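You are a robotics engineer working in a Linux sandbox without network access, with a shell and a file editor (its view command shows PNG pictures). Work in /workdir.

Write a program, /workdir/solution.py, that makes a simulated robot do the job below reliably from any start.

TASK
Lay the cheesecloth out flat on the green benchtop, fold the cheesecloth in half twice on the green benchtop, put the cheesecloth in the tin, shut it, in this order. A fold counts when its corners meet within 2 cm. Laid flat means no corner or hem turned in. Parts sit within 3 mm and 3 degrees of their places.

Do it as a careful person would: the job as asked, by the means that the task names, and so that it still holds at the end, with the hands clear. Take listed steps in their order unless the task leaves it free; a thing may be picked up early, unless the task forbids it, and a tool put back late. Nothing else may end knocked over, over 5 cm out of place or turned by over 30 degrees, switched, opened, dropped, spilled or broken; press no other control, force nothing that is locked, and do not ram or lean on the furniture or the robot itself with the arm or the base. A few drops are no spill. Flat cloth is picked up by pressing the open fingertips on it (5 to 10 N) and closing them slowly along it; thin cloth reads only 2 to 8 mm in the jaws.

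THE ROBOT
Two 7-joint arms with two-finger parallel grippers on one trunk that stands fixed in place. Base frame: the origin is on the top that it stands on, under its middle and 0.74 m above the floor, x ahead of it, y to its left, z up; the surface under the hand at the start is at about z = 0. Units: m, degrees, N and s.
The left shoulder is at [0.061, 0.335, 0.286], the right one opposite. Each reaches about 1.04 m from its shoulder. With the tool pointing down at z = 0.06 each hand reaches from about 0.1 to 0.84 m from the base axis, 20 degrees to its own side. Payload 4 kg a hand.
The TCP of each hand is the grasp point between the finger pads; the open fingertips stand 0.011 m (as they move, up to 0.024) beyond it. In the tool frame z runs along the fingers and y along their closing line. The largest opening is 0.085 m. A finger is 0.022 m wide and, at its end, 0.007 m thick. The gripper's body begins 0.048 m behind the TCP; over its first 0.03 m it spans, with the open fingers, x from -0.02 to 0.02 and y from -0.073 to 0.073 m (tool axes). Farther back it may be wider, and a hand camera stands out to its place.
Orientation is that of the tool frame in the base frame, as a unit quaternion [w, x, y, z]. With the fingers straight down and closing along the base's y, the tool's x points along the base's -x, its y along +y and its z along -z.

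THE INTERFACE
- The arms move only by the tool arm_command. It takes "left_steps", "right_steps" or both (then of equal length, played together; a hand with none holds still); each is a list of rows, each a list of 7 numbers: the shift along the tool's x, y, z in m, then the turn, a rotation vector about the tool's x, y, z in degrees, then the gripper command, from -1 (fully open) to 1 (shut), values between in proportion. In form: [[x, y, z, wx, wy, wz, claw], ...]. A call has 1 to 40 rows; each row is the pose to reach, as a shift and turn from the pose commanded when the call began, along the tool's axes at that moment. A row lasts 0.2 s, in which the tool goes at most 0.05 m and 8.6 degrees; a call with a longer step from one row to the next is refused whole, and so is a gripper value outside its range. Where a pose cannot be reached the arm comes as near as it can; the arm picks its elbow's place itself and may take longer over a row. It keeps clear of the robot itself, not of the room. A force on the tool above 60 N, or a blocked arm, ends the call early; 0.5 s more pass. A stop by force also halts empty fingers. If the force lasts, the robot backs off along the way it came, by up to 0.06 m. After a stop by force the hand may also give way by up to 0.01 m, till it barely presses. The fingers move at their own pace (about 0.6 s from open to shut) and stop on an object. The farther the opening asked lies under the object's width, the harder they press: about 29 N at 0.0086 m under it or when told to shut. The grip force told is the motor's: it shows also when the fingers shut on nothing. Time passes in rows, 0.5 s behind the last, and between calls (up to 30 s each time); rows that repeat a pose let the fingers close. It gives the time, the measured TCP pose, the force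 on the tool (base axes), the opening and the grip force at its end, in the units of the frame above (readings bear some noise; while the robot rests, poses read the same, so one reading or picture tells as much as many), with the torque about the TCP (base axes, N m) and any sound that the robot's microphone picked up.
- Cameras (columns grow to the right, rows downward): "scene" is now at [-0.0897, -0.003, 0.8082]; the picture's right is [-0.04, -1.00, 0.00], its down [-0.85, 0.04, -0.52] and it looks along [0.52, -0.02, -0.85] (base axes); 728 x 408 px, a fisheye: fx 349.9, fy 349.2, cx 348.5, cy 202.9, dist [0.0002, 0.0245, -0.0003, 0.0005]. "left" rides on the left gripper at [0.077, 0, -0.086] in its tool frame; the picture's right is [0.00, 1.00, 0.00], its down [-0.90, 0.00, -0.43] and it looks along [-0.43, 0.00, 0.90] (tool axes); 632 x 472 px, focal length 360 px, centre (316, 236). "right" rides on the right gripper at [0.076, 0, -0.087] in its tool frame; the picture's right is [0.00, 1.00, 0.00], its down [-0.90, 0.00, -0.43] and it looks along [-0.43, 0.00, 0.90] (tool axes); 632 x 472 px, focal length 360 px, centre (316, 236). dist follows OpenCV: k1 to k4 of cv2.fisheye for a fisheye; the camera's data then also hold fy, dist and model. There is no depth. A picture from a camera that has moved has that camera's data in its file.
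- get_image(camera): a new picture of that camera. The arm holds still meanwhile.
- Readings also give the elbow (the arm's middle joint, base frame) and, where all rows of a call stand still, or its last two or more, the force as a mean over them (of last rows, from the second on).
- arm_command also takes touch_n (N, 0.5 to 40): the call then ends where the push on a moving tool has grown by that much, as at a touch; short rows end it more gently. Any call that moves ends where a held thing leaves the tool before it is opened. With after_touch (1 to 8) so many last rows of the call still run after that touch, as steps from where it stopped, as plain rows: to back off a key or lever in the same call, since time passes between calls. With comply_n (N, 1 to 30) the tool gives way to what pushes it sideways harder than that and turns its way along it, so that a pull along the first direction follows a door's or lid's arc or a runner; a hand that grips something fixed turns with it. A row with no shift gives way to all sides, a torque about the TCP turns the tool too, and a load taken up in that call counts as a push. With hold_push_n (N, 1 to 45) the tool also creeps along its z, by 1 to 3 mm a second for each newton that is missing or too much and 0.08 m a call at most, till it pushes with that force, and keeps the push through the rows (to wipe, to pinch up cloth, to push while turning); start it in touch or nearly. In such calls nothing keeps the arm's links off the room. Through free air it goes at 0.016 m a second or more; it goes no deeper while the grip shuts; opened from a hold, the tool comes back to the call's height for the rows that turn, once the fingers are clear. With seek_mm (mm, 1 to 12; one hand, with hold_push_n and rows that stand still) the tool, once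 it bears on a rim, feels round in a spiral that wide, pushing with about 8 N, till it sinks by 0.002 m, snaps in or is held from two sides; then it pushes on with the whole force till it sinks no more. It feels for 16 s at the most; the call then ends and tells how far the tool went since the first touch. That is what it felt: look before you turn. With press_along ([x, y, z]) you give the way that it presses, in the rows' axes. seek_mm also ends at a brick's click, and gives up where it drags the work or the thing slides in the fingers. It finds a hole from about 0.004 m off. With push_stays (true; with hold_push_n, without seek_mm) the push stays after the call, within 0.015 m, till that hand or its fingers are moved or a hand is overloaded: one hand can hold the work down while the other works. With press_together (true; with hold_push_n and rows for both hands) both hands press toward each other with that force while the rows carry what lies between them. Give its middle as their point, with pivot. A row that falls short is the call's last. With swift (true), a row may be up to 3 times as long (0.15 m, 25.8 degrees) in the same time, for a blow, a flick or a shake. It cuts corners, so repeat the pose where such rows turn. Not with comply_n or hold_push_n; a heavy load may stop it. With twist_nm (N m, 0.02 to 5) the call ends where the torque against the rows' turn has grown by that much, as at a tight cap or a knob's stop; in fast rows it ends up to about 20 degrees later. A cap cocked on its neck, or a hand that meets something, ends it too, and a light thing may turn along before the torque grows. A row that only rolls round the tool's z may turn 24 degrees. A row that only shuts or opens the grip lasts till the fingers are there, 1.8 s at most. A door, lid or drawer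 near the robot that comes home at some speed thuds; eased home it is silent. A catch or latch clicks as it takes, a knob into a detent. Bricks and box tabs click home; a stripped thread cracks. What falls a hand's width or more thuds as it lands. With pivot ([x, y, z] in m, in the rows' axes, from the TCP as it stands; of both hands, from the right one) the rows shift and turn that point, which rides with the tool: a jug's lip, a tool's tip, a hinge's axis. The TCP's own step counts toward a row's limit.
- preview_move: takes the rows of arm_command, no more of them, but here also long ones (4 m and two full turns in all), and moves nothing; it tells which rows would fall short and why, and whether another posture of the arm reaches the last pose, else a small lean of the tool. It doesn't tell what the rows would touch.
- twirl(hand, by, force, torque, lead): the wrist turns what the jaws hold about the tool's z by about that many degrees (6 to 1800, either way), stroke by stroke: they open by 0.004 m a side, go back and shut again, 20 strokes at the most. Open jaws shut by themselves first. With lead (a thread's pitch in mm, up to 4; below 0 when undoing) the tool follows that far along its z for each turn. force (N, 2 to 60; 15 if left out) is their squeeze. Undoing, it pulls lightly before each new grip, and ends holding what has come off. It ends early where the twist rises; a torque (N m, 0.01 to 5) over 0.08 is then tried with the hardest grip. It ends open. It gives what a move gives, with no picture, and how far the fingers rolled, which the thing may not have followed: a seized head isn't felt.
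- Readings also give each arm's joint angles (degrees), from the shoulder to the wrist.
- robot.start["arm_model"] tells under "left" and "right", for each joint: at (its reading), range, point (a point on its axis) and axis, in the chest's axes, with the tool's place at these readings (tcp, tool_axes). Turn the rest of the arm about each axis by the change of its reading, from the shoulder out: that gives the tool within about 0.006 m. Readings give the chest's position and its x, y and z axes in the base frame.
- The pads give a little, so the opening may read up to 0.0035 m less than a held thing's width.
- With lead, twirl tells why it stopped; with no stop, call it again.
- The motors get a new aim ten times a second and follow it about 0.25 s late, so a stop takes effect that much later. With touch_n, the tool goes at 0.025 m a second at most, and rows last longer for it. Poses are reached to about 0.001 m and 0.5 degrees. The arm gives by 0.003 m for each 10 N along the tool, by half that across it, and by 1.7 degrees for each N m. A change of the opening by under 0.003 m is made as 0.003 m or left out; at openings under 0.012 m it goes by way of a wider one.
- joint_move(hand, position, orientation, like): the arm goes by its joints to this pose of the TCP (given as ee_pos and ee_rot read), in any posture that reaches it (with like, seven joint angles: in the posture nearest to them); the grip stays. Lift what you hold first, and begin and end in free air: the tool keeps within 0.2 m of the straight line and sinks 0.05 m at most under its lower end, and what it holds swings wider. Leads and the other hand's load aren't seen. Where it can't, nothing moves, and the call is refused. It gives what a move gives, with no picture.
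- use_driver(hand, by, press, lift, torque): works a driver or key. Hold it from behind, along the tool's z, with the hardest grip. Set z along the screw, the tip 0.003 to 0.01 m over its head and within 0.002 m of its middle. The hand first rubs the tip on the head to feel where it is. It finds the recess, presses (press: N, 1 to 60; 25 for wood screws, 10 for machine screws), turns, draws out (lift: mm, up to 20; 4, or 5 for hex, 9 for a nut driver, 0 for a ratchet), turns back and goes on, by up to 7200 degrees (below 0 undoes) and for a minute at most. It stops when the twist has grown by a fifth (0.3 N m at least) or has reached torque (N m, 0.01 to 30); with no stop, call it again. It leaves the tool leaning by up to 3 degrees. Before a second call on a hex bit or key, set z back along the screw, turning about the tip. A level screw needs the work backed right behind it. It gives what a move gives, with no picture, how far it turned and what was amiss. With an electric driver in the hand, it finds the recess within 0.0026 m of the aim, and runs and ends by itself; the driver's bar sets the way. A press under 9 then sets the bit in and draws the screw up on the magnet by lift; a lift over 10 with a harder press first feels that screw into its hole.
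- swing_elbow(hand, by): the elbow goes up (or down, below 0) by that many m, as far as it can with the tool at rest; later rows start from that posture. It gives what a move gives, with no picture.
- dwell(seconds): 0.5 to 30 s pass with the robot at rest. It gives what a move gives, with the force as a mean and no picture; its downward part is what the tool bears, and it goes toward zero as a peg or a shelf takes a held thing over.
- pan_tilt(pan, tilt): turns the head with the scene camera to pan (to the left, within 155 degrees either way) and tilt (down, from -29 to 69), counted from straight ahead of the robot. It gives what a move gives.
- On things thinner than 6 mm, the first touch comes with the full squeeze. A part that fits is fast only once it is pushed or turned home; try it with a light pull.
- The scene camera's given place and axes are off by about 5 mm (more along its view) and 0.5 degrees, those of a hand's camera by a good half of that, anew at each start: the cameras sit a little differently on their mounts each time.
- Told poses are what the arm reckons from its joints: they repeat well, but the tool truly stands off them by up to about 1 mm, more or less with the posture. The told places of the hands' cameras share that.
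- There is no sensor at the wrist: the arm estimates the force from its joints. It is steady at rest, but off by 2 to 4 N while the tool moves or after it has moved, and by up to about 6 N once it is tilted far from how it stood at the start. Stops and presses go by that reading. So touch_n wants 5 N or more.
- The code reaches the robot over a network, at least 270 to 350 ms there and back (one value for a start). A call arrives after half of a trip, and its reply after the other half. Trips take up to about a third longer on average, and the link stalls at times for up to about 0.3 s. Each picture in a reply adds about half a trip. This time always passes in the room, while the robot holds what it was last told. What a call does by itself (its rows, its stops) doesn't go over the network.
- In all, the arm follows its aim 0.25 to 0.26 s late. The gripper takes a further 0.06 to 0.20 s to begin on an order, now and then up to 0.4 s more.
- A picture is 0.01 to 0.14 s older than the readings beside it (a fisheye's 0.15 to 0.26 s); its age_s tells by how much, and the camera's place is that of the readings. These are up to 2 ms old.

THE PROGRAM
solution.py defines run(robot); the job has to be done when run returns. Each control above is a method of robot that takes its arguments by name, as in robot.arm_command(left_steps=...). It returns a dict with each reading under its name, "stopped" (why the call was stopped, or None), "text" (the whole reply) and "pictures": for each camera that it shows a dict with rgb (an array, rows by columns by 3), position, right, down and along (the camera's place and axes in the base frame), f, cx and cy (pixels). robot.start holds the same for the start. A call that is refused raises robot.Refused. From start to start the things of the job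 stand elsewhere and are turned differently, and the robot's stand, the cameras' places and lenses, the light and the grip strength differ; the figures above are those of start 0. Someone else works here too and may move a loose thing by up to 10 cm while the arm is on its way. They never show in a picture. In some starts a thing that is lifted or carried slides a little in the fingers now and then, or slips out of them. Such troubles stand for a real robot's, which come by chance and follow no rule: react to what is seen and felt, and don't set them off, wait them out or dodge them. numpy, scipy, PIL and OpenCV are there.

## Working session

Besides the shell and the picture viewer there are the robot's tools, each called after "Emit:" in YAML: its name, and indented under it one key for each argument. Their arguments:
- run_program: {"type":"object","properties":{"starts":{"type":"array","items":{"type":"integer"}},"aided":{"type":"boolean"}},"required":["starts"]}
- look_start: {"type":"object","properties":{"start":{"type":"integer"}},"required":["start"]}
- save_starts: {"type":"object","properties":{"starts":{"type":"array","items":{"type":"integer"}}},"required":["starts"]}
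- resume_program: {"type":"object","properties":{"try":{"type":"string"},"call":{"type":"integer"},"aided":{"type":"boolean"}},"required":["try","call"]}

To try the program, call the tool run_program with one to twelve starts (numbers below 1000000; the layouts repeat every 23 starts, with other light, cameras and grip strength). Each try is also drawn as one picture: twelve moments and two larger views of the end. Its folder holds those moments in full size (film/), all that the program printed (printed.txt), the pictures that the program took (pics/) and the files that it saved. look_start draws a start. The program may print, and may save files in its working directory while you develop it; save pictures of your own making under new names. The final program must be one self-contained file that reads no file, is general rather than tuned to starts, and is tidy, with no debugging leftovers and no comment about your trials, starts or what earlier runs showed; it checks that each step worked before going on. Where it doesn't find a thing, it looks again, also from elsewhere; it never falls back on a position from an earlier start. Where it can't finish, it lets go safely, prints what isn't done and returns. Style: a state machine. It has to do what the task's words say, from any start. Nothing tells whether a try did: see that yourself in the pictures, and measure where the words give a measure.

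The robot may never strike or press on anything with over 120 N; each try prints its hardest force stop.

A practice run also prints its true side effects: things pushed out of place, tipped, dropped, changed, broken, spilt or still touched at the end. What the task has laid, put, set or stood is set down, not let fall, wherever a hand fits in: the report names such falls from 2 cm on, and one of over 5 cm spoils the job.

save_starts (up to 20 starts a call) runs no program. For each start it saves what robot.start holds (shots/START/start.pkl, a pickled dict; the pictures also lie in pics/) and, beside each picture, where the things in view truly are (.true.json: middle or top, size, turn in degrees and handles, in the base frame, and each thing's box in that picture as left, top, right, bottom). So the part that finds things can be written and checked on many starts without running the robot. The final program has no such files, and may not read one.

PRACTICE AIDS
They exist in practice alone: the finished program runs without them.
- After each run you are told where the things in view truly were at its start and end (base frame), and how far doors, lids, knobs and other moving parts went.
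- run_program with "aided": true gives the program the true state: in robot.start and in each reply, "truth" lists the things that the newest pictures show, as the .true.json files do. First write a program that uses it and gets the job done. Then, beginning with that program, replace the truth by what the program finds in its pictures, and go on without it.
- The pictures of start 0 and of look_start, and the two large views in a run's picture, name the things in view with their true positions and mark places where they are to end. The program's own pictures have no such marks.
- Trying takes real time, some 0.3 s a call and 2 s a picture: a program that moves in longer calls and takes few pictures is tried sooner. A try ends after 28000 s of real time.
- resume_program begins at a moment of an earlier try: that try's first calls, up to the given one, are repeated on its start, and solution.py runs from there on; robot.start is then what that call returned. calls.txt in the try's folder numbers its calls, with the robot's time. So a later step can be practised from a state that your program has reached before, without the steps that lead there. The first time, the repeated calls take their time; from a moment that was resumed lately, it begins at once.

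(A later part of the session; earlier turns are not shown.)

```bash
cd /workdir; cat dev/9_dev.py; echo ------; cat dev/f2.py; echo ------; cat dev/variant.py; echo -----; cat dev/build.sh dev/s.sh dev/a.sh dev/r.sh; echo ----; cat dev/f1.py dev/st.py dev/pick.py dev/sum.py
```

```text
# ================================================================ development only
import os, time, traceback, json, pickle
_log = open("log.txt", "w")
def say(*a): print(*a, file=_log, flush=True)
def _r(a, n=3): return np.round(np.asarray(a, float), n).tolist()
def claim(name):
    for i in range(1000):
        try: os.mkdir('/tmp/claim_%s_%d' % (name, i)); return i
        except FileExistsError: pass
class Spy:
    def __init__(s, robot): s.r = robot; s.start = robot.start; s.Refused = robot.Refused; s.truth = {}; s.t = 0; s.n = 0; s.keep(robot.start)
    def keep(s, r):
        s.t = r.get("t", s.t)
        for a in r.get("truth", []) or []: s.truth[a["name"]] = a
    def __getattr__(s, name):
        def call(**k):
            try: r = getattr(s.r, name)(**k)
            except s.Refused as e: say("    REFUSED", name, k.get("hand"), e); raise
            s.keep(r); s.n += 1
            if name == "arm_command":
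                hs = [h for h in HANDS if h + "_steps" in k]
                say("    #%d t=%.1f rows=%d" % (s.n, r["t"], len(k[hs[0] + "_steps"])), {a: b for a, b in k.items() if "steps" not in a} or "", (r["stopped"] or "")[:70],
                    *[(h[0], _r(r[h + "_ee_pos"]), _r(r[h + "_force"], 0), r[h + "_opening"], [round(r[h + "_joint angles"][q]) for q in (0, 1, 2)]) for h in hs], *[l[:200] for l in r["text"].split("\n") if "out of reach" in l or "short" in l])
            else: say("    #%d" % s.n, name, {a: _r(b) if isinstance(b, list) else b for a, b in k.items()})
            return r
        return call
def cloth_truth():
    c = SPY.truth.get("cheesecloth")
    return c and {k: c.get(k) for k in ("own_corners", "lies_open", "top_z")}
def wrap_method(cls, name, before=None, after=None):
    old = getattr(cls, name)
    def new(self, *a, **k):
        if before: before(self, *a, **k)
        r = old(self, *a, **k)
        if after: after(self, r, *a, **k)
        return r
    new.__name__ = name; setattr(cls, name, new)
_shots = [0]
def draw_cloth(cloth, tag, marks=()):
    im = np.exp(np.dstack([cloth.seen.light + cloth.seen.not_red - cloth.seen.not_blue, cloth.seen.light + cloth.seen.not_red + 0.27, cloth.seen.light])) * 90
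    im = np.ascontiguousarray(np.uint8(np.clip(im * cloth.seen.valid[..., None], 0, 255))); g = cloth.grid
    pt = lambda p: tuple(map(int, g.cells(p)))
    for t in cloth.tips()[:8]: cv2.circle(im, pt(t.xy), int(4 + 8 * max(0, t.merit)), (0, 255, 255), 1)
    c = cloth_truth()
    for p in (c["own_corners"] if c else []): cv2.drawMarker(im, pt(p[:2]), (0, 0, 255), cv2.MARKER_CROSS, 9, 1)
    for h, p in marks:
        d = direction(p.inward) * p.pose.gap / 2; cv2.line(im, pt(p.pose.xy - d), pt(p.pose.xy + d), (255, 0, 0) if h == "left" else (255, 255, 0), 3)
    im = np.ascontiguousarray(im[::-1, ::-1].transpose(1, 0, 2)); k = (len(im) - 560) // 2
    cv2.imwrite("v%02d_%s.png" % (_shots[0], tag), im[k:-k, k:-k] if k > 0 else im)
def describe(cloth):
    try:
        q = cloth.corners()
        say("  SHAPE area %.4f whole %s sides %s blunt %s wavy %.4f creases %d corners %s" % (cloth.area, cloth.whole, _r([length(b - a) for a, b in sides(q)], 4), _r(cloth.blunting(q)), cloth.waviness(q), len(cloth.creases(0.006)), _r(q)))
    except Exception as e: say("  SHAPE area %.4f" % cloth.area, e)
    say("  TRUE", json.dumps(cloth_truth()))
def after_look(job, cloth):
    _shots[0] += 1
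    if cloth:
        describe(cloth); draw_cloth(cloth, "cloth")
        pickle.dump(dict(outline=cloth.outline, truth=cloth_truth(), bench=job.eyes.bench, tin=vars(job.eyes.tin), lid=vars(job.eyes.lid), place=vars(job.place), folds=job.folds,
                         origin=cloth.grid.origin, step=cloth.grid.step, values=np.float16(cloth.seen.values), valid=cloth.seen.valid), open("c%02d.pkl" % _shots[0], "wb"))
def after_measure(eyes, r, box, is_lid, hand):
    b = r[0]; t = SPY.truth.get("blue tin lid" if is_lid else "tin")
    say("  BOX", "lid" if is_lid else "tin", hand, _r(b.centre, 4), "z %.4f tilt %.2f" % (b.z, b.tilt()), t and ("err", _r((b.centre - t["centre"][:2]) * 1000, 1), round(wrap(b.yaw - t["yaw"], 90), 2), "true", t["centre"], t.get("tilt")))
def after_tin(job, r):
    _shots[0] += 1
    if job.cloth: describe(job.cloth); draw_cloth(job.cloth, "tin")
for _n in Job.VISITS: wrap_method(Job, _n, before=lambda job, _n=_n: say("STATE", _n, "t=%.1f" % SPY.t, "real=%.0f" % (time.time() - T0)))
wrap_method(Job, "look_at_cloth", after=after_look)
wrap_method(Job, "check_tin", after=after_tin)
wrap_method(Job, "pinch", before=lambda job, p: (draw_cloth(job.cloth, "cloth", p.items()), say("  PINCH", [(h, _r(x.anchor), round(x.inward), round(x.pose.yaw), _r(x.pose.lean, 0), round(x.cost, 2), x.top_only) for h, x in p.items()])))
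wrap_method(Job, "release", before=lambda job, *a: say("  HELD", json.dumps(cloth_truth())))
wrap_method(Job, "make_room", after=lambda job, r: say("  PLACE", job.place, "bench", _r(job.eyes.bench), "mount", {h: _r(m, 4) for h, m in job.eyes.mount.items()}, "lid", job.eyes.lid, SPY.truth.get("green benchtop")))
wrap_method(Eyes, "measure", after=after_measure)
_print = print
def print(*a, **k):
    if "file" not in k: say("PRINT", *a)
    else: _print(*a, **k)
def run(robot):
    global SPY, T0
    SPY, T0 = Spy(robot), time.time()
    exec(open("/workdir/dev/variant.py").read(), globals())
    try: globals().get("experiment", lambda r: Job(r).run())(SPY)
    except Exception: say("CRASH", traceback.format_exc())
    say("END t=%.1f real=%.0f" % (SPY.t, time.time() - T0), json.dumps(cloth_truth()), SPY.truth.get("blue tin lid"), SPY.truth.get("tin"))
def setup(robot, run):
    """A job as it stood in that earlier try, from its log."""
    text = open("/workdir/runs/%s/log.txt" % run).read(); line = [l for l in text.split("\n") if "PLACE" in l][-1]
    job = Job(robot); e = job.eyes; array = np.array
    job.place = eval(re.search(r"Workplace\(.*?run_up=[\d.]+\)", line).group(0)); e.bench = np.array(eval(re.search(r"bench (\[\[.*?\]\])", line).group(1)))
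    e.mount = {h: np.array(m) for h, m in eval(re.search(r"mount (\{.*?\})", line).group(1)).items()}; e.hand = list(e.mount)[0]
    e.lid = eval(re.search(r"lid (Box\(.*?slope=.*?\)\))", line).group(1))
    t = [a for a in json.load(open("/workdir/shots/%d/pics/000_scene.true.json" % (int(run.split("start")[1]) % 23)))["things"] if a["name"] == "tin"][0]
    e.tin = Box(np.array(t["centre"][:2]), t["yaw"], TIN, TIN_RIM); job.expected = job.place.centre, job.place.yaw
    return job
------
def K():
    c = np.array(cloth_truth()["own_corners"]) * 1000
    d = max(length(a - b) for a in c for b in c); m = c.mean(axis=0); m[2] = 0
    return "K%d %s" % (d, np.round(c - m).astype(int).tolist())
def snap(job, cam, tag):
    p = SPY.get_image(camera=cam)["pictures"][cam]["rgb"]; _shots[0] += 1
    cv2.imwrite("v%02d_%s.png" % (_shots[0], tag), np.ascontiguousarray(p[:, 80:552, ::-1])); say("  SNAP", tag, K())
def fold2(job, spots=(0.5,), bite=0.034, height=0.05, rest=0.010, sweep=0.02, lean=0, over=0.0, gap=0.03, shots=False, zs=None, aim=0.0, speed=0.02, ks=None, tilt=3.0, slide=0):
    arms = job.arms
    ks = ks or [k for k, (a, b) in enumerate(sides(job.corners)) if length(b - a) < 0.75 * CLOTH]
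    opts = []
    for k in ks:
        opts += [job.fold_option(k, dict(zip(hands, spots)), bite) for hands in (HANDS, HANDS[::-1])]
    def leaned(o):
        if o.cost == math.inf: return o
        g = {h: eased(h, p.but(lean=lean * o.across, z=0.012)) for h, p in o.goals.items()}
        hit = any(clearance(square(p.xy + (0.06 + sweep) * o.across, heading(o.across), 0.07), job.eyes.tin.outline()) < 0 for _, p in g.values()) and lean > 27
        return replace(o, goals={h: p for h, (_, p) in g.items()}, cost=total([c for c, _ in g.values()] + [p.cost for p in o.pinches.values()] + [hit * 2]))
    fold = min(map(leaned, opts), key=lambda o: o.cost); say("  cost", fold.cost, fold.across, fold.goals); assert fold.cost < 9
    job.pinch(fold.pinches); job.folds.append(fold.across); job.expected = fold.centre, heading(fold.across)
    start = arms.all(fold.pinches); u = fold.across; cam = list(start)[0]
    goals = {h: g.shifted(aim * u) for h, g in fold.goals.items()}
    way = [(0.03, 0.02, 0.01), (0.2, 0.7 * height, speed), (0.5, height, speed), (0.8, 0.6 * height + over, speed), (0.97 + over / 0.28, rest + 0.014 + over / 2, speed), (1.0, rest + lean * 0.0001, 0.007)]
    legs = [Leg({h: between(start[h], goals[h], s).but(z=z) for h in start}, st) for s, z, st in way]
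    if shots: job.carry(*legs[:3]); snap(job, cam, "mid"); job.carry(*legs[3:]); snap(job, cam, "held")
    else: job.carry(*legs); say('  SNAP held', K())
    opened = {h: p.shifted(u * slide * gap / 2) for h, p in arms.all(start, gap=gap).items()}; arms.move(Leg(opened, rows=3))
    snap(job, cam, "open") if shots else say("  SNAP open", K())
    swept = {h: p.shifted(sweep * u, z=zs or p.z) for h, p in opened.items()}
    arms.move(Leg(swept, 0.008), {h: p.but(z=0.05) for h, p in swept.items()})
    if shots: snap(job, cam, "swept")
def begin(robot):
    text = open("calls.txt").read() if os.path.exists("calls.txt") else ""
    run = RUN + "_start" + os.getcwd().split("start")[-1]
    job = setup(robot, run); job.folds = [-direction(job.place.yaw)]
    job.expected = job.place.point(-0.085, 0), job.place.yaw
    job.cloth = job.look_at_cloth(); job.corners = job.cloth.shaped(FLAT, HALF)
    return job

def begin1(robot):
    job = setup(robot, RUN + "_start" + os.getcwd().split("start")[-1])
    job.cloth = job.look_at_cloth(); job.corners = job.cloth.shaped(FLAT, FLAT)
    return job
def far_side(job):
    return int(np.argmax([-leftward(unit(b - a)) @ direction(job.place.yaw) for a, b in sides(job.corners)]))
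def K1():
    c = np.array(cloth_truth()["own_corners"]) * 1000
    pairs = min((((0, 1), (2, 3)), ((0, 3), (1, 2))), key=lambda ps: sum(length(c[a] - c[b]) for a, b in ps))
    return " ".join("K%d %s z%s" % (length(c[a] - c[b]), np.round(c[a] - c[b])[:2].astype(int).tolist(), [int(c[a][2]), int(c[b][2])]) for a, b in pairs)
def begin2(robot):
    job = setup(robot, RUN + "_start" + os.getcwd().split("start")[-1]); job.folds = [None, None]
    c = np.array(cloth_truth()["own_corners"])[:, :2].mean(axis=0); m = np.array(SPY.truth["cheesecloth"]["centre"][:2])
    job.expected = m, job.place.yaw
    job.cloth = job.look_at_cloth(); job.corners = job.cloth.corners(); job.K = min(job.corners, key=lambda p: length(p - c)); job.mid = job.corners.mean(axis=0)
    job.folds = [-direction(job.place.yaw), np.sign((job.K - job.mid) @ direction(job.place.yaw + 90)) * direction(job.place.yaw + 90)]
    say("  SNAP begin", K()); return job
def pat(job, h, xy, force=14, rows=10):
    a = job.arms; p = easiest(h, Pose(xy, 0.0, heading(job.folds[1]) + 90, 0.0), 180)[1]
    job.approach({h: p}); a.move(Leg({h: p.but(z=0.012)}, 0.015)); a.send([a.all([h])] * rows, hold_push_n=force); a.lift([h], 0.05); say("  SNAP pat", K())
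def strk(job, h, edge, out, reach=0.07):
    s = min(strokes_at(h, edge, out, reach), key=lambda s: s.cost); job.approach({h: s.pose.but(xy=s.anchor, gap=0.0)}); job.stroke({h: s}); say("  SNAP stroke", K())
def brush(job, h, a, b, z, gap=0.0, yaw=None):
    A = job.arms; p = easiest(h, Pose(a, z, heading(b - a) + 90 if yaw is None else yaw, gap), 180)[1]
    job.approach({h: p}); A.move(Leg({h: p}, 0.015), Leg({h: p.but(xy=b)}, 0.012), {h: p.but(xy=b, z=0.05)}); say("  SNAP brush", z, K())
------
exec(open("/workdir/dev/f2.py").read(), globals()); RUN = "057"
def experiment(robot):
    job = begin2(robot)
    kw = [dict(STOW_TILT=7), dict(STOW_TILT=10, STOW_BITE=0.065, STOW_SWEEP=-0.012)][claim("x67") % 2]
    say("VARIANT", kw); globals().update(kw)
    old = job.carry; n = [0]
    def carry(*legs):
        if n[0] == 0: snap(job, job.eyes.hand, "pinched %s" % job.arms.opening(job.eyes.hand))
        old(*legs); n[0] += 1; snap(job, job.eyes.hand, "carried")
    job.carry = carry
    job.stow(); snap(job, job.eyes.hand, "let go"); job.check_tin(); say("  RESULT", K())
-----
#!/bin/bash
cd /workdir; if [ "$1" = final ]; then cat src/[1-4]_*.py > solution.py; else cat src/[1-4]_*.py dev/9_dev.py > solution.py; fi; python3 -m py_compile solution.py && wc -l solution.py
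#!/bin/bash
cd /workdir; date; python3 dev/sum.py $1 | sed 's/survey make_room//; s/<Stopped, as enough.*>//; s/spread/s/g; s/fold_once/F1/g; s/fold_again/F2/g; s/the fingers closed on nothing/empty/g; s/the load slipped out of the fingers/slip/g; s/<Done.*>/DONE/'; grep -h CRASH -A12 runs/$1_*/log.txt | head -30
#!/bin/bash
cd /workdir; python3 dev/act.py $1 $2 | paste - - | awk '{$1=$1};1' | sed 's/blunt.*wavy/wavy/'
#!/bin/bash
# r.sh first last [cell] : summary and montage of resumed tries
cd /workdir; date; python3 - $@ <<'PY'
import sys,glob,cv2,numpy as np
a,b=int(sys.argv[1]),int(sys.argv[2]); W=int(sys.argv[3]) if len(sys.argv)>3 else 220; rows=[]; CR=int(sys.argv[4]) if len(sys.argv)>4 else 130
for n in range(a,b+1):
    for d in sorted(glob.glob('runs/%03d_*'%n)):
        try: L=open(d+'/log.txt').read().split('\n')
        except Exception: continue
        print(d[5:], *[l.strip()[:200] for l in L if l.startswith(('VARIANT','PRINT','CRASH'))])
        for l in L:
            if l.startswith(('  SNAP','  RESULT')): print('   ',l.strip().replace(', ',',').replace('SNAP ',''))
        if any(l.startswith('CRASH') for l in L): print('\n'.join(L[-8:-2]))
        ims=[cv2.imread(f) for f in sorted(glob.glob(d+'/v*.png'))[1:]]
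        ims=[im[CR:-CR,CR:-CR] if len(im)==560 else im for im in ims]
        if ims:
            r=np.hstack([cv2.resize(im,(W,W),interpolation=cv2.INTER_AREA) for im in ims]); cv2.putText(r,d[5:],(3,14),0,0.45,(0,255,255),1); rows.append(r)
w=max(r.shape[1] for r in rows); rows=[np.pad(r,((0,0),(0,w-r.shape[1]),(0,0))) for r in rows]
n=max(1,1500//w); rows+=[np.zeros_like(rows[0])]*(-len(rows)%n)
cv2.imwrite('/tmp/m.png',np.vstack([np.hstack(rows[k:k+n]) for k in range(0,len(rows),n)]))
PY
----
import sys,glob,re,json,numpy as np
for d in sorted(sum([glob.glob('/workdir/runs/%s_*'%r) for r in sys.argv[1:]],[])):
    L=open(d+'/log.txt').read().split('\n'); true=lambda l: np.array(json.loads(l[l.index('{'):])['own_corners'])*1000
    for i,l in enumerate(L):
        if l.startswith('STATE fold_once'):
            j=next((k for k in range(i+1,len(L)) if L[k].startswith('STATE')),len(L)); blk=L[i-1:j]
            if not any('PINCH' in x for x in blk) or any("'mid'" in x for x in blk): continue
            b=true([x for x in L[:i] if x.startswith('  TRUE')][-1]); nx=[x for x in L[j:] if x.startswith('  TRUE')]
            hp=[k for k,x in enumerate(blk) if 'hold_push_n' in x]
            op=re.findall(r"\], ([\d.e-]+), \[",blk[hp[1]+1]) if len(hp)>1 else None
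            far=np.argsort(-b[:,0])[:2]; far=far[np.argsort(b[far,1])]; out=''
            if nx and not any('PRINT' in x for x in blk):
                a=true(nx[0])
                for f in far:
                    n=min(((f+1)%4,(f+3)%4),key=lambda k:b[k,0]); u=(b[n]-b[f])[:2]; u/=np.linalg.norm(u); e=(a[f]-a[n])[:2]
                    out+=' [%d %d z%d/%d moved %d]'%(e@u,e@[-u[1],u[0]],a[f,2],a[n,2],np.linalg.norm((a[n]-b[n])[:2]))
            print(d.split('/')[-1],*[x.split('fold_once')[1].replace("'",'').replace(' ','') for x in blk if 'VARY' in x],'curl',b[far,2].astype(int),'open',op,out,*[x[17:] for x in blk if 'PRINT' in x])
import sys,glob,re,json,numpy as np
state=sys.argv[1]
def K(c):
    m=c.mean(axis=0); m[2]=0
    return "K%d %s"%(max(np.linalg.norm(a-b) for a in c for b in c), str(np.round(c-m).astype(int).tolist()).replace(' ',''))
for d in sorted(sum([glob.glob('/workdir/runs/%s_*'%r) for r in sys.argv[2:]],[])):
    L=open(d+'/log.txt').read().split('\n'); true=lambda l: np.array(json.JSONDecoder().raw_decode(l[l.index('{'):])[0]['own_corners'])*1000
    for i,l in enumerate(L):
        if l.startswith('STATE '+state):
            j=next((k for k in range(i+1,len(L)) if L[k].startswith('STATE')),len(L)); blk=L[i-1:j]
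            hp=[k for k,x in enumerate(blk) if 'hold_push_n' in x]
            op=re.findall(r"\], ([\d.e-]+), \[",blk[hp[1]+1]) if len(hp)>1 else None
            b=[x for x in L[:i] if x.startswith('  TRUE')]; nx=[x for x in L[j:] if x.startswith(('  TRUE','END'))]
            print(d.split('/')[-1].replace('start',''),*[re.sub(r"[' {}]|STOW_|F2_",'',x.split(state)[1]) for x in blk if 'VARY' in x],K(true(b[-1])).split()[0] if b else '',op,'->',K(true(nx[0])) if nx else '',*[x[6:40] for x in blk if 'PRINT' in x])
import sys, cv2, numpy as np, glob, re
# pick.py RUN state cell ncols offsets(comma) [crop] : pictures after that state
run, kind, W, N = sys.argv[1], sys.argv[2], int(sys.argv[3]), int(sys.argv[4]); offs=[int(x) for x in sys.argv[5].split(',')]; crop=int(sys.argv[6]) if len(sys.argv)>6 else 0
cells=[]
for d in sorted(glob.glob('/workdir/runs/%s_*'%run), key=lambda s:int(s.split('start')[-1])):
    n=0
    for l in open(d+'/log.txt'):
        if l.startswith('  TRUE'): n+=1
        if l.startswith('STATE '+kind):
            fs=sorted(glob.glob(d+'/v*.png'))
            for o in offs:
                im=np.zeros((W,W,3),np.uint8)
                if 0<=n-1+o<len(fs):
                    im=cv2.imread(fs[n-1+o]); k=(len(im)-crop)//2 if crop else 0
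                    im=cv2.resize(im[k:len(im)-k,k:len(im)-k] if k>0 else im,(W,W),interpolation=cv2.INTER_AREA)
                    cv2.putText(im,d.split('start')[-1]+':'+fs[n-1+o].split('/')[-1][1:3],(3,14),0,0.45,(0,255,255),1)
                cells.append(im)
cells+=[np.zeros((W,W,3),np.uint8)]*(-len(cells)%N)
cv2.imwrite('/tmp/m.png',np.vstack([np.hstack(cells[k:k+N]) for k in range(0,len(cells),N)]))
import sys, glob, re, json
import numpy as np
for d in sorted(glob.glob('/workdir/runs/%s_*'%sys.argv[1]), key=lambda s:int(s.split('start')[-1])):
    out=[]
    for l in open(d+'/log.txt'):
        if l.startswith('STATE'):
            n=l.split()[1]
            if n not in('inspect',): out.append(n)
        elif l.startswith('  TRUE'):
            t=json.loads(l[7:])
            if t:
                c=np.array(t['own_corners']); sp=max(np.linalg.norm(a-b) for a in c for b in c); sx=max(np.linalg.norm((a-b)[:2]) for a in c for b in c)
                pr=sorted(np.linalg.norm(c[i]-c[j]) for i in range(4) for j in range(i))
                out.append('[%d%%'%(t['lies_open']*100)+(' K%.0f/%.0f'%(sp*1000,sx*1000) if sp<0.08 else ' p%.0f,%.0f'%(pr[0]*1000,pr[1]*1000) if pr[1]<0.07 and t['lies_open']>0.4 else '')+']')
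        elif l.startswith('PRINT'): out.append('<'+l[6:].strip()[:75]+'>')
        elif l.startswith('CRASH'): out.append('CRASH')
        elif l.startswith('END'): out.append(' '.join(l.split()[1:3]))
    print(d.split('start')[-1]+':',' '.join(out))
```

```bash
cd /workdir; cp -r src /tmp/src_070; ls runs | tail -30; du -sh runs; df -h /workdir | tail -1; cat runs/069*/log.txt | tail -30
```

```text
052_start17
053_start17
054_start17
055_start17
056_start17
057_start0
057_start1
057_start10
057_start11
057_start2
057_start3
057_start4
057_start5
057_start6
057_start7
057_start8
057_start9
058_start2
059_start2
060_start2
061_start9
062_start9
063_start9
064_start9
065_start2
066_start2
067_start1
068_start1
069_start9
070_start9
3.3G	runs
/dev/vda        252G  4.8G   77G   6% /
VARIANT {'STOW_TILT': 7}
STATE stow t=235.9 real=5
  PINCH [('left', [0.26, 0.106], -64, -154, [10.0, 13.0], 0.22, False)]
    #4 t=239.5 rows=10   ('l', [0.252, 0.136, 0.153], [0.0, 0.0, 0.0], 0.0561, [40, 11, 16]) ('r', [0.404, -0.491, 0.244], [1.0, -2.0, 2.0], 0.0851, [-12, 14, 16])
    #5 t=240.7 rows=2   ('l', [0.252, 0.137, 0.088], [0.0, 1.0, 0.0], 0.0561, [36, 22, 12]) ('r', [0.404, -0.491, 0.244], [1.0, -1.0, -0.0], 0.0851, [-13, 13, 16])
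    #6 t=243.9 rows=2 {'touch_n': 14}  ('l', [0.252, 0.136, 0.029], [-0.0, 1.0, 1.0], 0.0561, [27, 33, 0])
    #7 t=245.5 rows=4 {'hold_push_n': 14}  ('l', [0.25, 0.136, 0.023], [-1.0, 5.0, 13.0], 0.0587, [27, 34, -1])
    #8 t=247.3 rows=5 {'hold_push_n': 14}  ('l', [0.264, 0.11, 0.028], [-1.0, 3.0, 10.0], 0.004, [31, 34, 2])
    #9 t=248.3 rows=1   ('l', [0.264, 0.11, 0.044], [0.0, 0.0, -0.0], 0.004, [34, 31, 5])
    #10 get_image {'camera': 'left'}
  SNAP pinched 0.004 K51 [[11, 0, 46], [-10, 14, 1], [-2, -8, 26], [2, -4, 37]]
    #11 t=255.6 rows=30   ('l', [0.457, 0.222, 0.324], [0.0, -0.0, 0.0], 0.004, [42, 16, 36])
    #12 get_image {'camera': 'left'}
  SNAP carried K333 [[36, 9, 328], [-92, -26, 22], [26, 8, 305], [29, 9, 317]]
    #13 t=262.1 rows=26   ('l', [0.395, 0.407, 0.038], [0.0, -1.0, 1.0], 0.004, [5, 34, 24])
    #14 get_image {'camera': 'left'}
  SNAP carried K227 [[24, 53, 43], [-54, -159, 18], [14, 52, 19], [17, 53, 31]]
  HELD {"own_corners": [[0.401, 0.408, 0.043], [0.323, 0.196, 0.018], [0.391, 0.407, 0.019], [0.394, 0.408, 0.031]], "lies_open": 0.29, "top_z": 0.067}
    #15 t=264.8 rows=5   ('l', [0.396, 0.406, 0.094], [-1.0, 0.0, -0.0], 0.03, [11, 26, 31])
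    #16 get_image {'camera': 'left'}
  SNAP let go K246 [[22, 60, 37], [-48, -176, 18], [12, 56, 5], [12, 60, 22]]
STATE check_tin t=264.8 real=57
    #17 t=268.0 rows=10   ('l', [0.368, 0.356, 0.365], [-0.0, -0.0, -0.0], 0.0851, [22, -10, 28]) ('r', [0.405, -0.49, 0.244], [3.0, -0.0, -0.0], 0.0851, [-12, 14, 16])
    #18 joint_move {'hand': 'left', 'position': [0.369, 0.356, 0.364], 'orientation': [0.024, 0.969, -0.224, 0.106], 'like': [-12.478, -7.743, 0.0, 104.531, 0.0, 73.522, 38.478]}
    #19 get_image {'camera': 'left'}
  BOX tin left [0.4174, 0.328] z 0.0485 tilt 0.00 ('err', [-2.6, -3.0], -0.97, 'true', [0.42, 0.331, 0.023], 0)
  SHAPE area 0.0344 whole True sides [0.1707, 0.2101, 0.1816, 0.2079] blunt [0.009, 0.037, 0.003, 0.02] wavy 0.0253 creases 1610 corners [[0.308, 0.254], [0.464, 0.184], [0.541, 0.379], [0.374, 0.451]]
  TRUE {"own_corners": [[0.393, 0.432, 0.037], [0.323, 0.196, 0.018], [0.383, 0.429, 0.005], [0.383, 0.433, 0.022]], "lies_open": 0.3, "top_z": 0.068}
  RESULT K246 [[22, 60, 37], [-48, -176, 18], [12, 56, 5], [12, 60, 22]]
END t=270.6 real=61 {"own_corners": [[0.393, 0.432, 0.037], [0.323, 0.196, 0.018], [0.383, 0.429, 0.005], [0.383, 0.433, 0.022]], "lies_open": 0.3, "top_z": 0.068} {'name': 'blue tin lid', 'centre': [0.322, -0.476, 0.022], 'size': [0.248, 0.248, 0.043], 'yaw': -90.0, 'tilt': 0, 'foot_top_z': [0.0, 0.043]} {'name': 'tin', 'centre': [0.42, 0.331, 0.023], 'size': [0.244, 0.244, 0.045], 'yaw': 64.0, 'tilt': 0, 'foot_top_z': [0.0, 0.045]}
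```

```bash
cd /workdir; for n in 050 051 052 053 054 055 056 058 059 060 061 062 063 064 065 066 067 068 070; do for d in runs/${n}_*; do echo $d $(grep -h VARIANT $d/log.txt); grep -hE "SNAP|RESULT" $d/log.txt | sed 's/, /,/g' | cut -c1-120 | tail -5; done; done
```

```text
runs/050_start17 VARIANT {'height': 0.13, 'sweep': 0.04}
  SNAP mid K265 [[27,-113,131],[-24,110,2],[-26,114,4],[23,-110,131]]
  SNAP held K81 [[24,-35,24],[-15,28,2],[-17,32,4],[9,-25,43]]
  SNAP open K32 [[18,-3,20],[-8,-3,2],[-10,1,3],[0,5,7]]
  SNAP swept K24 [[16,2,8],[-6,-4,1],[-8,0,3],[-1,4,5]]
  RESULT K24 [[16,2,8],[-6,-4,1],[-8,0,3],[-1,4,5]]
runs/051_start17 VARIANT {'bite': 0.031, 'height': 0.07, 'rest': 0.008, 'sweep': 0.04, 'spots': (0.25, 0.75)}
runs/052_start17 VARIANT {'bite': 0.031, 'height': 0.07, 'rest': 0.008, 'sweep': 0.04, 'spots': (0.15, 0.85)}
runs/053_start17 VARIANT {'bite': 0.031, 'height': 0.07, 'rest': 0.008, 'sweep': 0.04, 'spots': (0.25, 0.75), 'lean': 25}
runs/054_start17 VARIANT {'bite': 0.031, 'height': 0.07, 'rest': 0.008, 'sweep': 0.04, 'spots': (0.043, 0.957)}
runs/055_start17 VARIANT {'bite': 0.031, 'height': 0.07, 'rest': 0.008, 'sweep': 0.04, 'spots': (0.25, 0.75)}
  SNAP mid K175 [-161,-69] z[1,15] K148 [-134,61] z[3,21]
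  SNAP held K115 [-84,-79] z[1,2] K87 [-67,56] z[3,6]
  SNAP open K115 [-84,-79] z[1,2] K86 [-67,55] z[3,7]
  SNAP swept K115 [-84,-79] z[1,2] K85 [-66,55] z[3,6]
  RESULT K115 [-84,-79] z[1,2] K85 [-66,55] z[3,6]
runs/056_start17 VARIANT {'bite': 0.031, 'height': 0.07, 'rest': 0.008, 'sweep': 0.04, 'spots': (0.15, 0.85)}
  SNAP mid K181 [-159,-4] z[1,89] K178 [-162,-4] z[3,79]
  SNAP held K35 [-25,-2] z[1,26] K21 [-12,0] z[3,21]
  SNAP open K18 [-18,-1] z[1,3] K8 [-8,-1] z[3,4]
  SNAP swept K20 [-20,3] z[1,5] K8 [-8,-1] z[3,4]
  RESULT K20 [-20,3] z[1,5] K8 [-8,-1] z[3,4]
runs/058_start2 VARIANT {'lean': 40, 'sweep': 0.0, 'gap': 0.035, 'slide': 1}
  SNAP held K48 [[-4,-10,1],[-6,-10,3],[6,9,44],[4,10,37]]
  SNAP open K17 [[-5,0,1],[-7,0,4],[7,-6,12],[6,6,11]]
  RESULT K15 [[-4,0,1],[-6,0,5],[7,-6,10],[4,5,9]]
runs/059_start2 VARIANT {'lean': 25, 'sweep': 0.01, 'gap': 0.05, 'slide': 1}
  SNAP held K106 [[17,-57,7],[8,-32,29],[-11,45,8],[-15,44,1]]
  SNAP open K88 [[12,-62,13],[-6,16,13],[0,24,8],[-6,24,1]]
  RESULT K88 [[12,-62,12],[-6,16,13],[0,24,8],[-6,24,1]]
runs/060_start2 VARIANT {'lean': 0, 'sweep': 0.01, 'gap': 0.07, 'slide': 1}
  SNAP held K117 [[27,-62,7],[11,-30,25],[-16,46,8],[-21,46,1]]
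  SNAP open K95 [[15,-68,10],[-5,21,19],[-3,24,9],[-8,24,1]]
  RESULT K95 [[15,-68,10],[-5,21,18],[-3,24,9],[-8,24,1]]
runs/061_start9 VARIANT {'lean': 40, 'sweep': 0.0, 'gap': 0.035, 'slide': 1}
  SNAP held K86 [[2,-55,35],[-6,24,1],[-12,24,5],[16,8,8]]
  SNAP open K79 [[8,-40,52],[-6,18,1],[-12,18,6],[10,4,4]]
  RESULT K17 [[1,0,15],[-1,4,1],[-7,4,6],[6,-8,5]]
runs/062_start9 VARIANT {'lean': 25, 'sweep': 0.01, 'gap': 0.05, 'slide': 1}
  SNAP held K87 [[1,-60,17],[-3,26,1],[-10,25,5],[12,10,22]]
  SNAP open K20 [[4,2,21],[1,3,1],[-6,2,6],[1,-6,6]]
  RESULT K20 [[4,2,21],[1,3,1],[-6,2,6],[1,-6,6]]
runs/063_start9 VARIANT {'lean': 0, 'sweep': 0.01, 'gap': 0.07, 'slide': 1}
  SNAP held K78 [[1,-48,24],[-1,26,1],[-7,26,5],[7,-4,45]]
  SNAP open K21 [[3,0,22],[-2,0,1],[-8,0,5],[7,1,20]]
  RESULT K21 [[3,0,22],[-2,0,1],[-8,0,5],[7,2,19]]
runs/064_start9 VARIANT
  SNAP pat K15 [[2,0,14],[-1,-2,1],[-7,-3,5],[5,5,11]]
  SNAP stroke K16 [[2,1,13],[0,-3,1],[-7,-4,5],[5,5,11]]
  SNAP stroke K15 [[1,1,13],[0,-3,1],[-7,-4,5],[5,5,10]]
  SNAP pinched K15 [[1,-4,15],[0,0,1],[-6,-2,5],[5,8,9]]
  SNAP recreased K15 [[-2,4,12],[1,-4,1],[-5,-6,5],[5,6,7]]
runs/065_start2 VARIANT 0
  SNAP s K37 [[17,-20,6],[-6,6,7],[-3,7,5],[-9,7,1]]
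  SNAP stroke K37 [[17,-19,6],[-6,5,8],[-3,7,5],[-9,7,1]]
  SNAP s K37 [[17,-19,6],[-6,5,8],[-3,7,5],[-9,7,1]]
  SNAP stroke K37 [[17,-19,6],[-6,5,8],[-3,6,4],[-9,7,1]]
  SNAP s K37 [[17,-19,6],[-6,5,8],[-3,6,4],[-9,7,1]]
runs/066_start2 VARIANT 1
  SNAP s K74 [[6,-54,17],[-2,16,16],[1,18,8],[-4,18,1]]
  SNAP brush 0.0095 K13 [[-1,-9,8],[0,2,9],[4,3,7],[-2,3,1]]
  SNAP s K13 [[-1,-9,8],[0,2,10],[4,3,7],[-2,3,1]]
  SNAP brush 0.0095 K13 [[2,-9,7],[0,2,9],[2,4,6],[-4,2,1]]
  SNAP s K13 [[2,-9,7],[0,2,9],[2,4,6],[-4,2,1]]
runs/067_start1 VARIANT {'STOW_TILT': 7}
  SNAP pinched 0.0039 K24 [[-5,-4,46],[1,0,23],[0,0,26],[5,5,34]]
  SNAP carried K25 [[-5,1,327],[-2,2,302],[-1,1,305],[7,-4,310]]
  SNAP carried K24 [[-5,2,41],[-1,2,17],[0,0,21],[7,-4,26]]
  SNAP let go K20 [[-4,4,29],[-2,0,9],[0,0,11],[6,-4,18]]
  RESULT K20 [[-4,4,29],[-2,0,9],[0,0,11],[6,-4,18]]
runs/068_start1 VARIANT {'STOW_TILT': 10, 'STOW_BITE': 0.065, 'STOW_SWEEP': -0.012}
  SNAP pinched 0.0044 K13 [[-4,-3,30],[-2,-2,23],[-1,-1,26],[6,5,31]]
  SNAP carried K12 [[-2,1,310],[-3,2,303],[-1,1,305],[7,-5,306]]
  SNAP carried K12 [[-3,2,24],[-3,2,17],[-1,1,20],[7,-5,21]]
  SNAP let go K17 [[1,5,17],[-8,-2,8],[-1,2,11],[7,-5,17]]
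  RESULT K17 [[1,5,17],[-8,-2,8],[-1,2,11],[7,-5,17]]
runs/070_start9 VARIANT {'STOW_TILT': 10, 'STOW_BITE': 0.065, 'STOW_SWEEP': -0.012}
  SNAP pinched 0.004 K34 [[4,3,51],[-1,8,17],[-5,-7,27],[1,-4,27]]
  SNAP carried K34 [[-1,-4,328],[4,12,298],[-4,-6,300],[2,-3,303]]
  SNAP carried K37 [[-2,-4,42],[4,12,9],[-4,-6,15],[2,-3,17]]
  SNAP let go K23 [[4,5,25],[4,7,5],[-8,-11,12],[0,-1,7]]
  RESULT K23 [[4,5,25],[4,7,5],[-8,-11,12],[0,-1,7]]
```

```bash
cd /workdir; dev/s.sh 057; python3 dev/f1.py 057; python3 dev/st.py fold_again 057
```

```text
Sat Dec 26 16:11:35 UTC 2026
0:  [25%] s [98%] F1 [50% p18,19] F2 [26% K26/23] stow check_tin [32%] check_tin [32%] check_tin [32%] check_tin [32%] check_tin [32%] check_tin [32%] check_tin [32%] check_tin [32%] check_tin [32%] check_tin [32%] check_tin [32%] check_tin [32%] <Stopped, as 'check_tin' was tried too often. Not done: put it in the tin, s> t=432.0 real=612
1:  [27%] s [81%] s [99%] F1 [50% p2,3] F2 [26% K14/9] stow check_tin [33%] check_tin [33%] check_tin [33%] check_tin [33%] check_tin [33%] check_tin [33%] check_tin [33%] check_tin [33%] check_tin [33%] check_tin [33%] check_tin [33%] check_tin [33%] <Stopped, as 'check_tin' was tried too often. Not done: put it in the tin, s> t=482.4 real=730
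2:  [28%] s [35%] s [67%] s [96%] F1 [50% p3,9] F2 [26%] stow check_tin [42%] [42%] unfold s [27%] s [30%] s [45%] s  t=505.3 real=944
3:  <make_room: the knob is not between the fingers> survey make_room [26%] s [75%] s [98%] F1 [50% p3,14] F2 [25% K20/14] stow check_tin [26% K48/45]  t=307.1 real=584
4:  [28%] s [74%] s [96%] iron [96%] F1 [50% p11,14] F2 [26% K23/23] stow check_tin [33%] [33%] unfold [28%] s [69%] s [96%] F1 [50% p6,26] F2  t=478.7 real=904
5:  [27%] s [48%] s [80%] s [98%] iron [98%] F1 [51% p7,10] F2 [26% K20/19] stow check_tin [20%]  t=290.4 real=574
6:  <make_room: the knob is not between the fingers> survey make_room [28%] s [84%] s [98%] F1 [55% p23,24] F2 [28% K30/30] unfold <unfold: slip> [28%] s <s: empty> [28%] s [68%] s [97%] F1 [51% p38,68] s <s: empty> [49%] s  t=500.0 real=951
7:  [27%] s [36%] s [51%] s [96%] F1 [51% p7,11] F2 [34%] unfold [36%] s [44%] s [52%] s [36%] s [31%] s  t=501.4 real=948
8:  [28%] s [93%] s [98%] iron [98%] iron [99%] s [98%] iron [99%] F1 [51% p5,16] F2 [26% K36/30] stow check_tin [32%]  t=347.7 real=617
9:  [24%] s [86%] s [99%] F1 [51% p8,11] F2 [26% K30/13] stow check_tin [26% K27/22]  t=262.1 real=498
10:  <make_room: slip> survey make_room [26%] s [87%] s [98%] iron [99%] F1 [51% p3,6] F2 [26% K15/9] stow check_tin [26% K20/12]  t=329.5 real=610
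11:  [24%] s [82%] s [99%] F1 [52% p7,8] F2 [26% K16/14] stow check_tin [35%] [35%] unfold s [46%] s [86%] s [100%] iron [99%] F1 [51% p11,22] F2 [26% K47/47] stow check_tin [27% K48/31]  t=497.1 real=983
057_start0 {F1_BITE:0.031,F1_SPOT:0.1} curl [4 1] open ['0.0029', '0.0024']  [-5 1 z18/1 moved 17] [10 0 z17/1 moved 6]
057_start1 {F1_BITE:0.031,F1_SPOT:0.045} curl [15 11] open ['0.0016', '0.0021']  [0 0 z3/1 moved 9] [0 -2 z5/3 moved 2]
057_start10 {F1_BITE:0.031,F1_SPOT:0.045} curl [11  1] open ['0.0016', '0.002']  [-352 8 z2/11 moved 353] [-350 19 z1/10 moved 13]
057_start11 {F1_BITE:0.031,F1_SPOT:0.1} curl [12 11] open ['0.002', '0.0015']  [3 -7 z2/1 moved 5] [-5 -4 z1/1 moved 7]
057_start11 {F1_BITE:0.031,F1_SPOT:0.1} curl [ 1 10] open ['0.0015', '0.0025']  [-15 3 z17/1 moved 17] [10 2 z12/15 moved 10]
057_start2 {F1_BITE:0.022,F1_SPOT:0.1} curl [14 12] open ['0.002', '0.002']  [1 0 z4/2 moved 3] [-4 0 z9/1 moved 5]
057_start3 {F1_BITE:0.022,F1_SPOT:0.1} curl [13 11] open ['0.0021', '0.0021']  [-9 5 z10/2 moved 8] [0 2 z3/1 moved 3]
057_start4 {F1_BITE:0.022,F1_SPOT:0.045} curl [12  7] open ['0.0015', '0.0015']  [-13 -1 z6/12 moved 20] [-10 0 z6/1 moved 7]
057_start4 {F1_BITE:0.022,F1_SPOT:0.045} curl [1 7] open ['0.0015', '0.0019']  [-5 -17 z24/5 moved 8] [3 5 z2/1 moved 1]
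057_start5 {F1_BITE:0.022,F1_SPOT:0.045} curl [ 1 18] open ['0.0016', '0.0012']  [7 -6 z5/3 moved 4] [5 4 z1/1 moved 5]
057_start6 {F1_BITE:0.022,F1_SPOT:0.045} curl [12 12] open ['0.0017', '0.0017']  [-23 -3 z3/1 moved 25] [-23 -4 z4/1 moved 21]
057_start6 {F1_BITE:0.022,F1_SPOT:0.045} curl [5 1] open ['0.002', '0.002']  [29 23 z6/5 moved 15] [-53 40 z5/11 moved 27]
057_start7 {F1_BITE:0.031,F1_SPOT:0.045} curl [13 13] open ['0.0029', '0.0016']  [4 5 z3/1 moved 8] [-8 4 z10/4 moved 25]
057_start8 {F1_BITE:0.031,F1_SPOT:0.1} curl [21  1] open ['0.0027', '0.0017']  [-343 1 z3/2 moved 354] [-357 -18 z1/1 moved 5]
057_start9 {F1_BITE:0.022,F1_SPOT:0.1} curl [13  7] open ['0.002', '0.0026']  [-1 -10 z3/1 moved 20] [6 2 z4/1 moved 5]
057_0 SPOT:0.5,SWEEP:0.04 K349 ['0.0036'] -> K26 [[10,-4,22],[4,1,1],[-14,-1,10],[0,4,7]]
057_1 SPOT:0.5,SWEEP:0.04 K351 ['0.0053'] -> K13 [[0,-3,12],[0,-2,1],[-1,0,3],[2,6,12]]
057_10 SPOT:0.5,SWEEP:0.04 K352 ['0.0047'] -> K15 [[0,4,6],[2,-2,20],[-6,-2,10],[4,0,7]]
057_11 SPOT:0.5,SWEEP:0.04 K357 ['0.0095'] -> K16 [[8,-3,9],[-6,-4,1],[-1,2,2],[0,4,6]]
057_11 SPOT:0.5,SWEEP:0.04 K349 ['0.0045'] -> K47 [[-15,2,11],[-9,6,11],[-7,0,23],[31,-8,5]]
057_2 SPOT:0.5,SWEEP:0.04 K351 ['0.0035'] -> K95 [[14,-69,9],[-6,20,17],[-2,24,7],[-7,24,1]]
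057_3 SPOT:0.5,SWEEP:0.04 K350 ['0.006'] -> K20 [[-4,4,1],[8,6,17],[-2,-3,18],[0,-6,9]]
057_4 SPOT:0.5,SWEEP:0.04 K354 ['0.004'] -> K23 [[4,0,6],[-12,-1,1],[-2,-2,6],[10,4,6]]
057_4 SPOT:0.5,SWEEP:0.04 K356 ['0.0015'] ->  Stopped, as enough. Not done: fold
057_5 SPOT:0.5,SWEEP:0.04 K353 ['0.0032'] -> K20 [[-2,9,8],[-4,-10,1],[2,-6,1],[4,7,7]]
057_6 SPOT:0.5,SWEEP:0.04 K359 ['0.0061'] -> K30 [[-11,1,4],[-14,-5,1],[10,0,3],[14,5,5]]
057_7 SPOT:0.5,SWEEP:0.04 K359 ['0.0029'] -> K254 [[5,47,8],[4,66,10],[-3,71,4],[-6,-183,1]]
057_8 SPOT:0.5,SWEEP:0.04 K359 ['0.004'] -> K35 [[4,8,19],[-14,-3,2],[-4,4,1],[14,-10,22]]
057_9 SPOT:0.5,SWEEP:0.04 K354 ['0.0043'] -> K30 [[6,-1,30],[-1,3,1],[-7,2,6],[3,-4,21]]
```

```bash
cd /workdir; python3 dev/pick.py 057 fold_again 300 5 1 300
```

```text
(no output)
```

View /tmp/m.png

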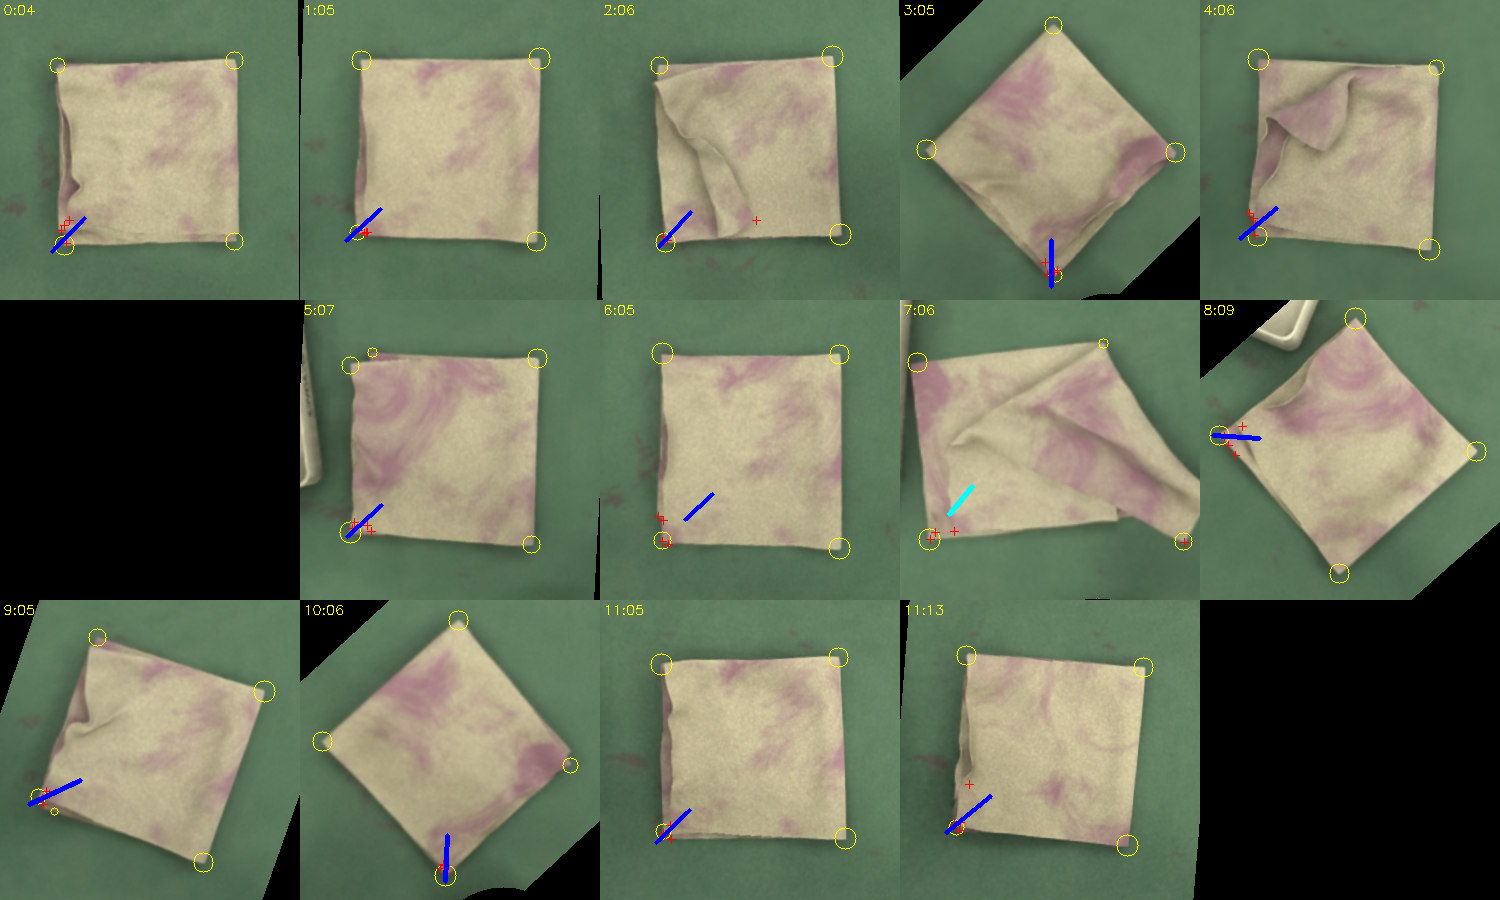

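```bash
cd /workdir; python3 dev/pick.py 057 iron 370 4 0,1 460; for s in 4 5 8 10 11; do grep -B2 "STATE iron" runs/057_start$s/log.txt | grep -v STATE | cut -c1-190; done
```

```text
  SHAPE area 0.1230 whole True sides [0.3522, 0.3495, 0.3511, 0.3485] blunt [0.001, 0.015, 0.003, 0.003] wavy 0.0113 creases 0 corners [[0.222, 0.143], [0.226, -0.209], [0.575, -0.196], [0.5
  TRUE {"own_corners": [[0.243, -0.187, 0.026], [0.221, 0.144, 0.001], [0.567, 0.156, 0.007], [0.572, -0.192, 0.012]], "lies_open": 0.96, "top_z": 0.026}
  SHAPE area 0.1279 whole True sides [0.3614, 0.355, 0.3518, 0.3561] blunt [0.019, 0.001, 0.002, 0.001] wavy 0.0133 creases 38 corners [[0.169, -0.199], [0.529, -0.221], [0.546, 0.134], [0.1
  TRUE {"own_corners": [[0.529, -0.219, 0.001], [0.537, 0.129, 0.018], [0.199, 0.154, 0.002], [0.197, -0.181, 0.029]], "lies_open": 0.98, "top_z": 0.029}
  SHAPE area 0.1268 whole True sides [0.3543, 0.3594, 0.3525, 0.3568] blunt [0.003, 0.002, 0.003, 0.019] wavy 0.0135 creases 0 corners [[0.081, 0.044], [0.34, -0.198], [0.589, 0.061], [0.329
  TRUE {"own_corners": [[0.083, 0.046, 0.001], [0.327, 0.26, 0.001], [0.582, 0.066, 0.013], [0.337, -0.192, 0.012]], "lies_open": 0.98, "top_z": 0.013}
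--
  SHAPE area 0.1268 whole True sides [0.3545, 0.3591, 0.3526, 0.3583] blunt [0.004, 0.002, 0.002, 0.018] wavy 0.0126 creases 0 corners [[0.08, 0.042], [0.34, -0.198], [0.588, 0.061], [0.329,
  TRUE {"own_corners": [[0.083, 0.046, 0.001], [0.328, 0.262, 0.001], [0.582, 0.066, 0.013], [0.337, -0.192, 0.012]], "lies_open": 0.98, "top_z": 0.013}
--
  SHAPE area 0.1260 whole True sides [0.3599, 0.3489, 0.35, 0.3608] blunt [0.003, 0.002, 0.023, 0.001] wavy 0.0172 creases 331 corners [[0.129, 0.092], [0.356, -0.187], [0.621, 0.04], [0.41,
  TRUE {"own_corners": [[0.353, -0.183, 0.006], [0.579, 0.053, 0.007], [0.41, 0.318, 0.001], [0.131, 0.094, 0.001]], "lies_open": 0.98, "top_z": 0.021}
  SHAPE area 0.1259 whole True sides [0.3516, 0.3552, 0.3535, 0.3545] blunt [0.014, 0.003, 0.002, 0.001] wavy 0.0101 creases 0 corners [[0.099, 0.051], [0.351, -0.194], [0.602, 0.057], [0.34
  TRUE {"own_corners": [[0.115, 0.061, 0.015], [0.349, 0.303, 0.001], [0.598, 0.06, 0.011], [0.349, -0.189, 0.012]], "lies_open": 0.98, "top_z": 0.015}
  SHAPE area 0.1251 whole True sides [0.3536, 0.352, 0.3529, 0.352] blunt [0.012, 0.004, 0.001, 0.002] wavy 0.0088 creases 0 corners [[0.217, 0.213], [0.218, -0.141], [0.57, -0.139], [0.569,
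  TRUE {"own_corners": [[0.565, 0.213, 0.011], [0.233, 0.197, 0.012], [0.22, -0.138, 0.001], [0.571, -0.138, 0.001]], "lies_open": 1.0, "top_z": 0.012}
```

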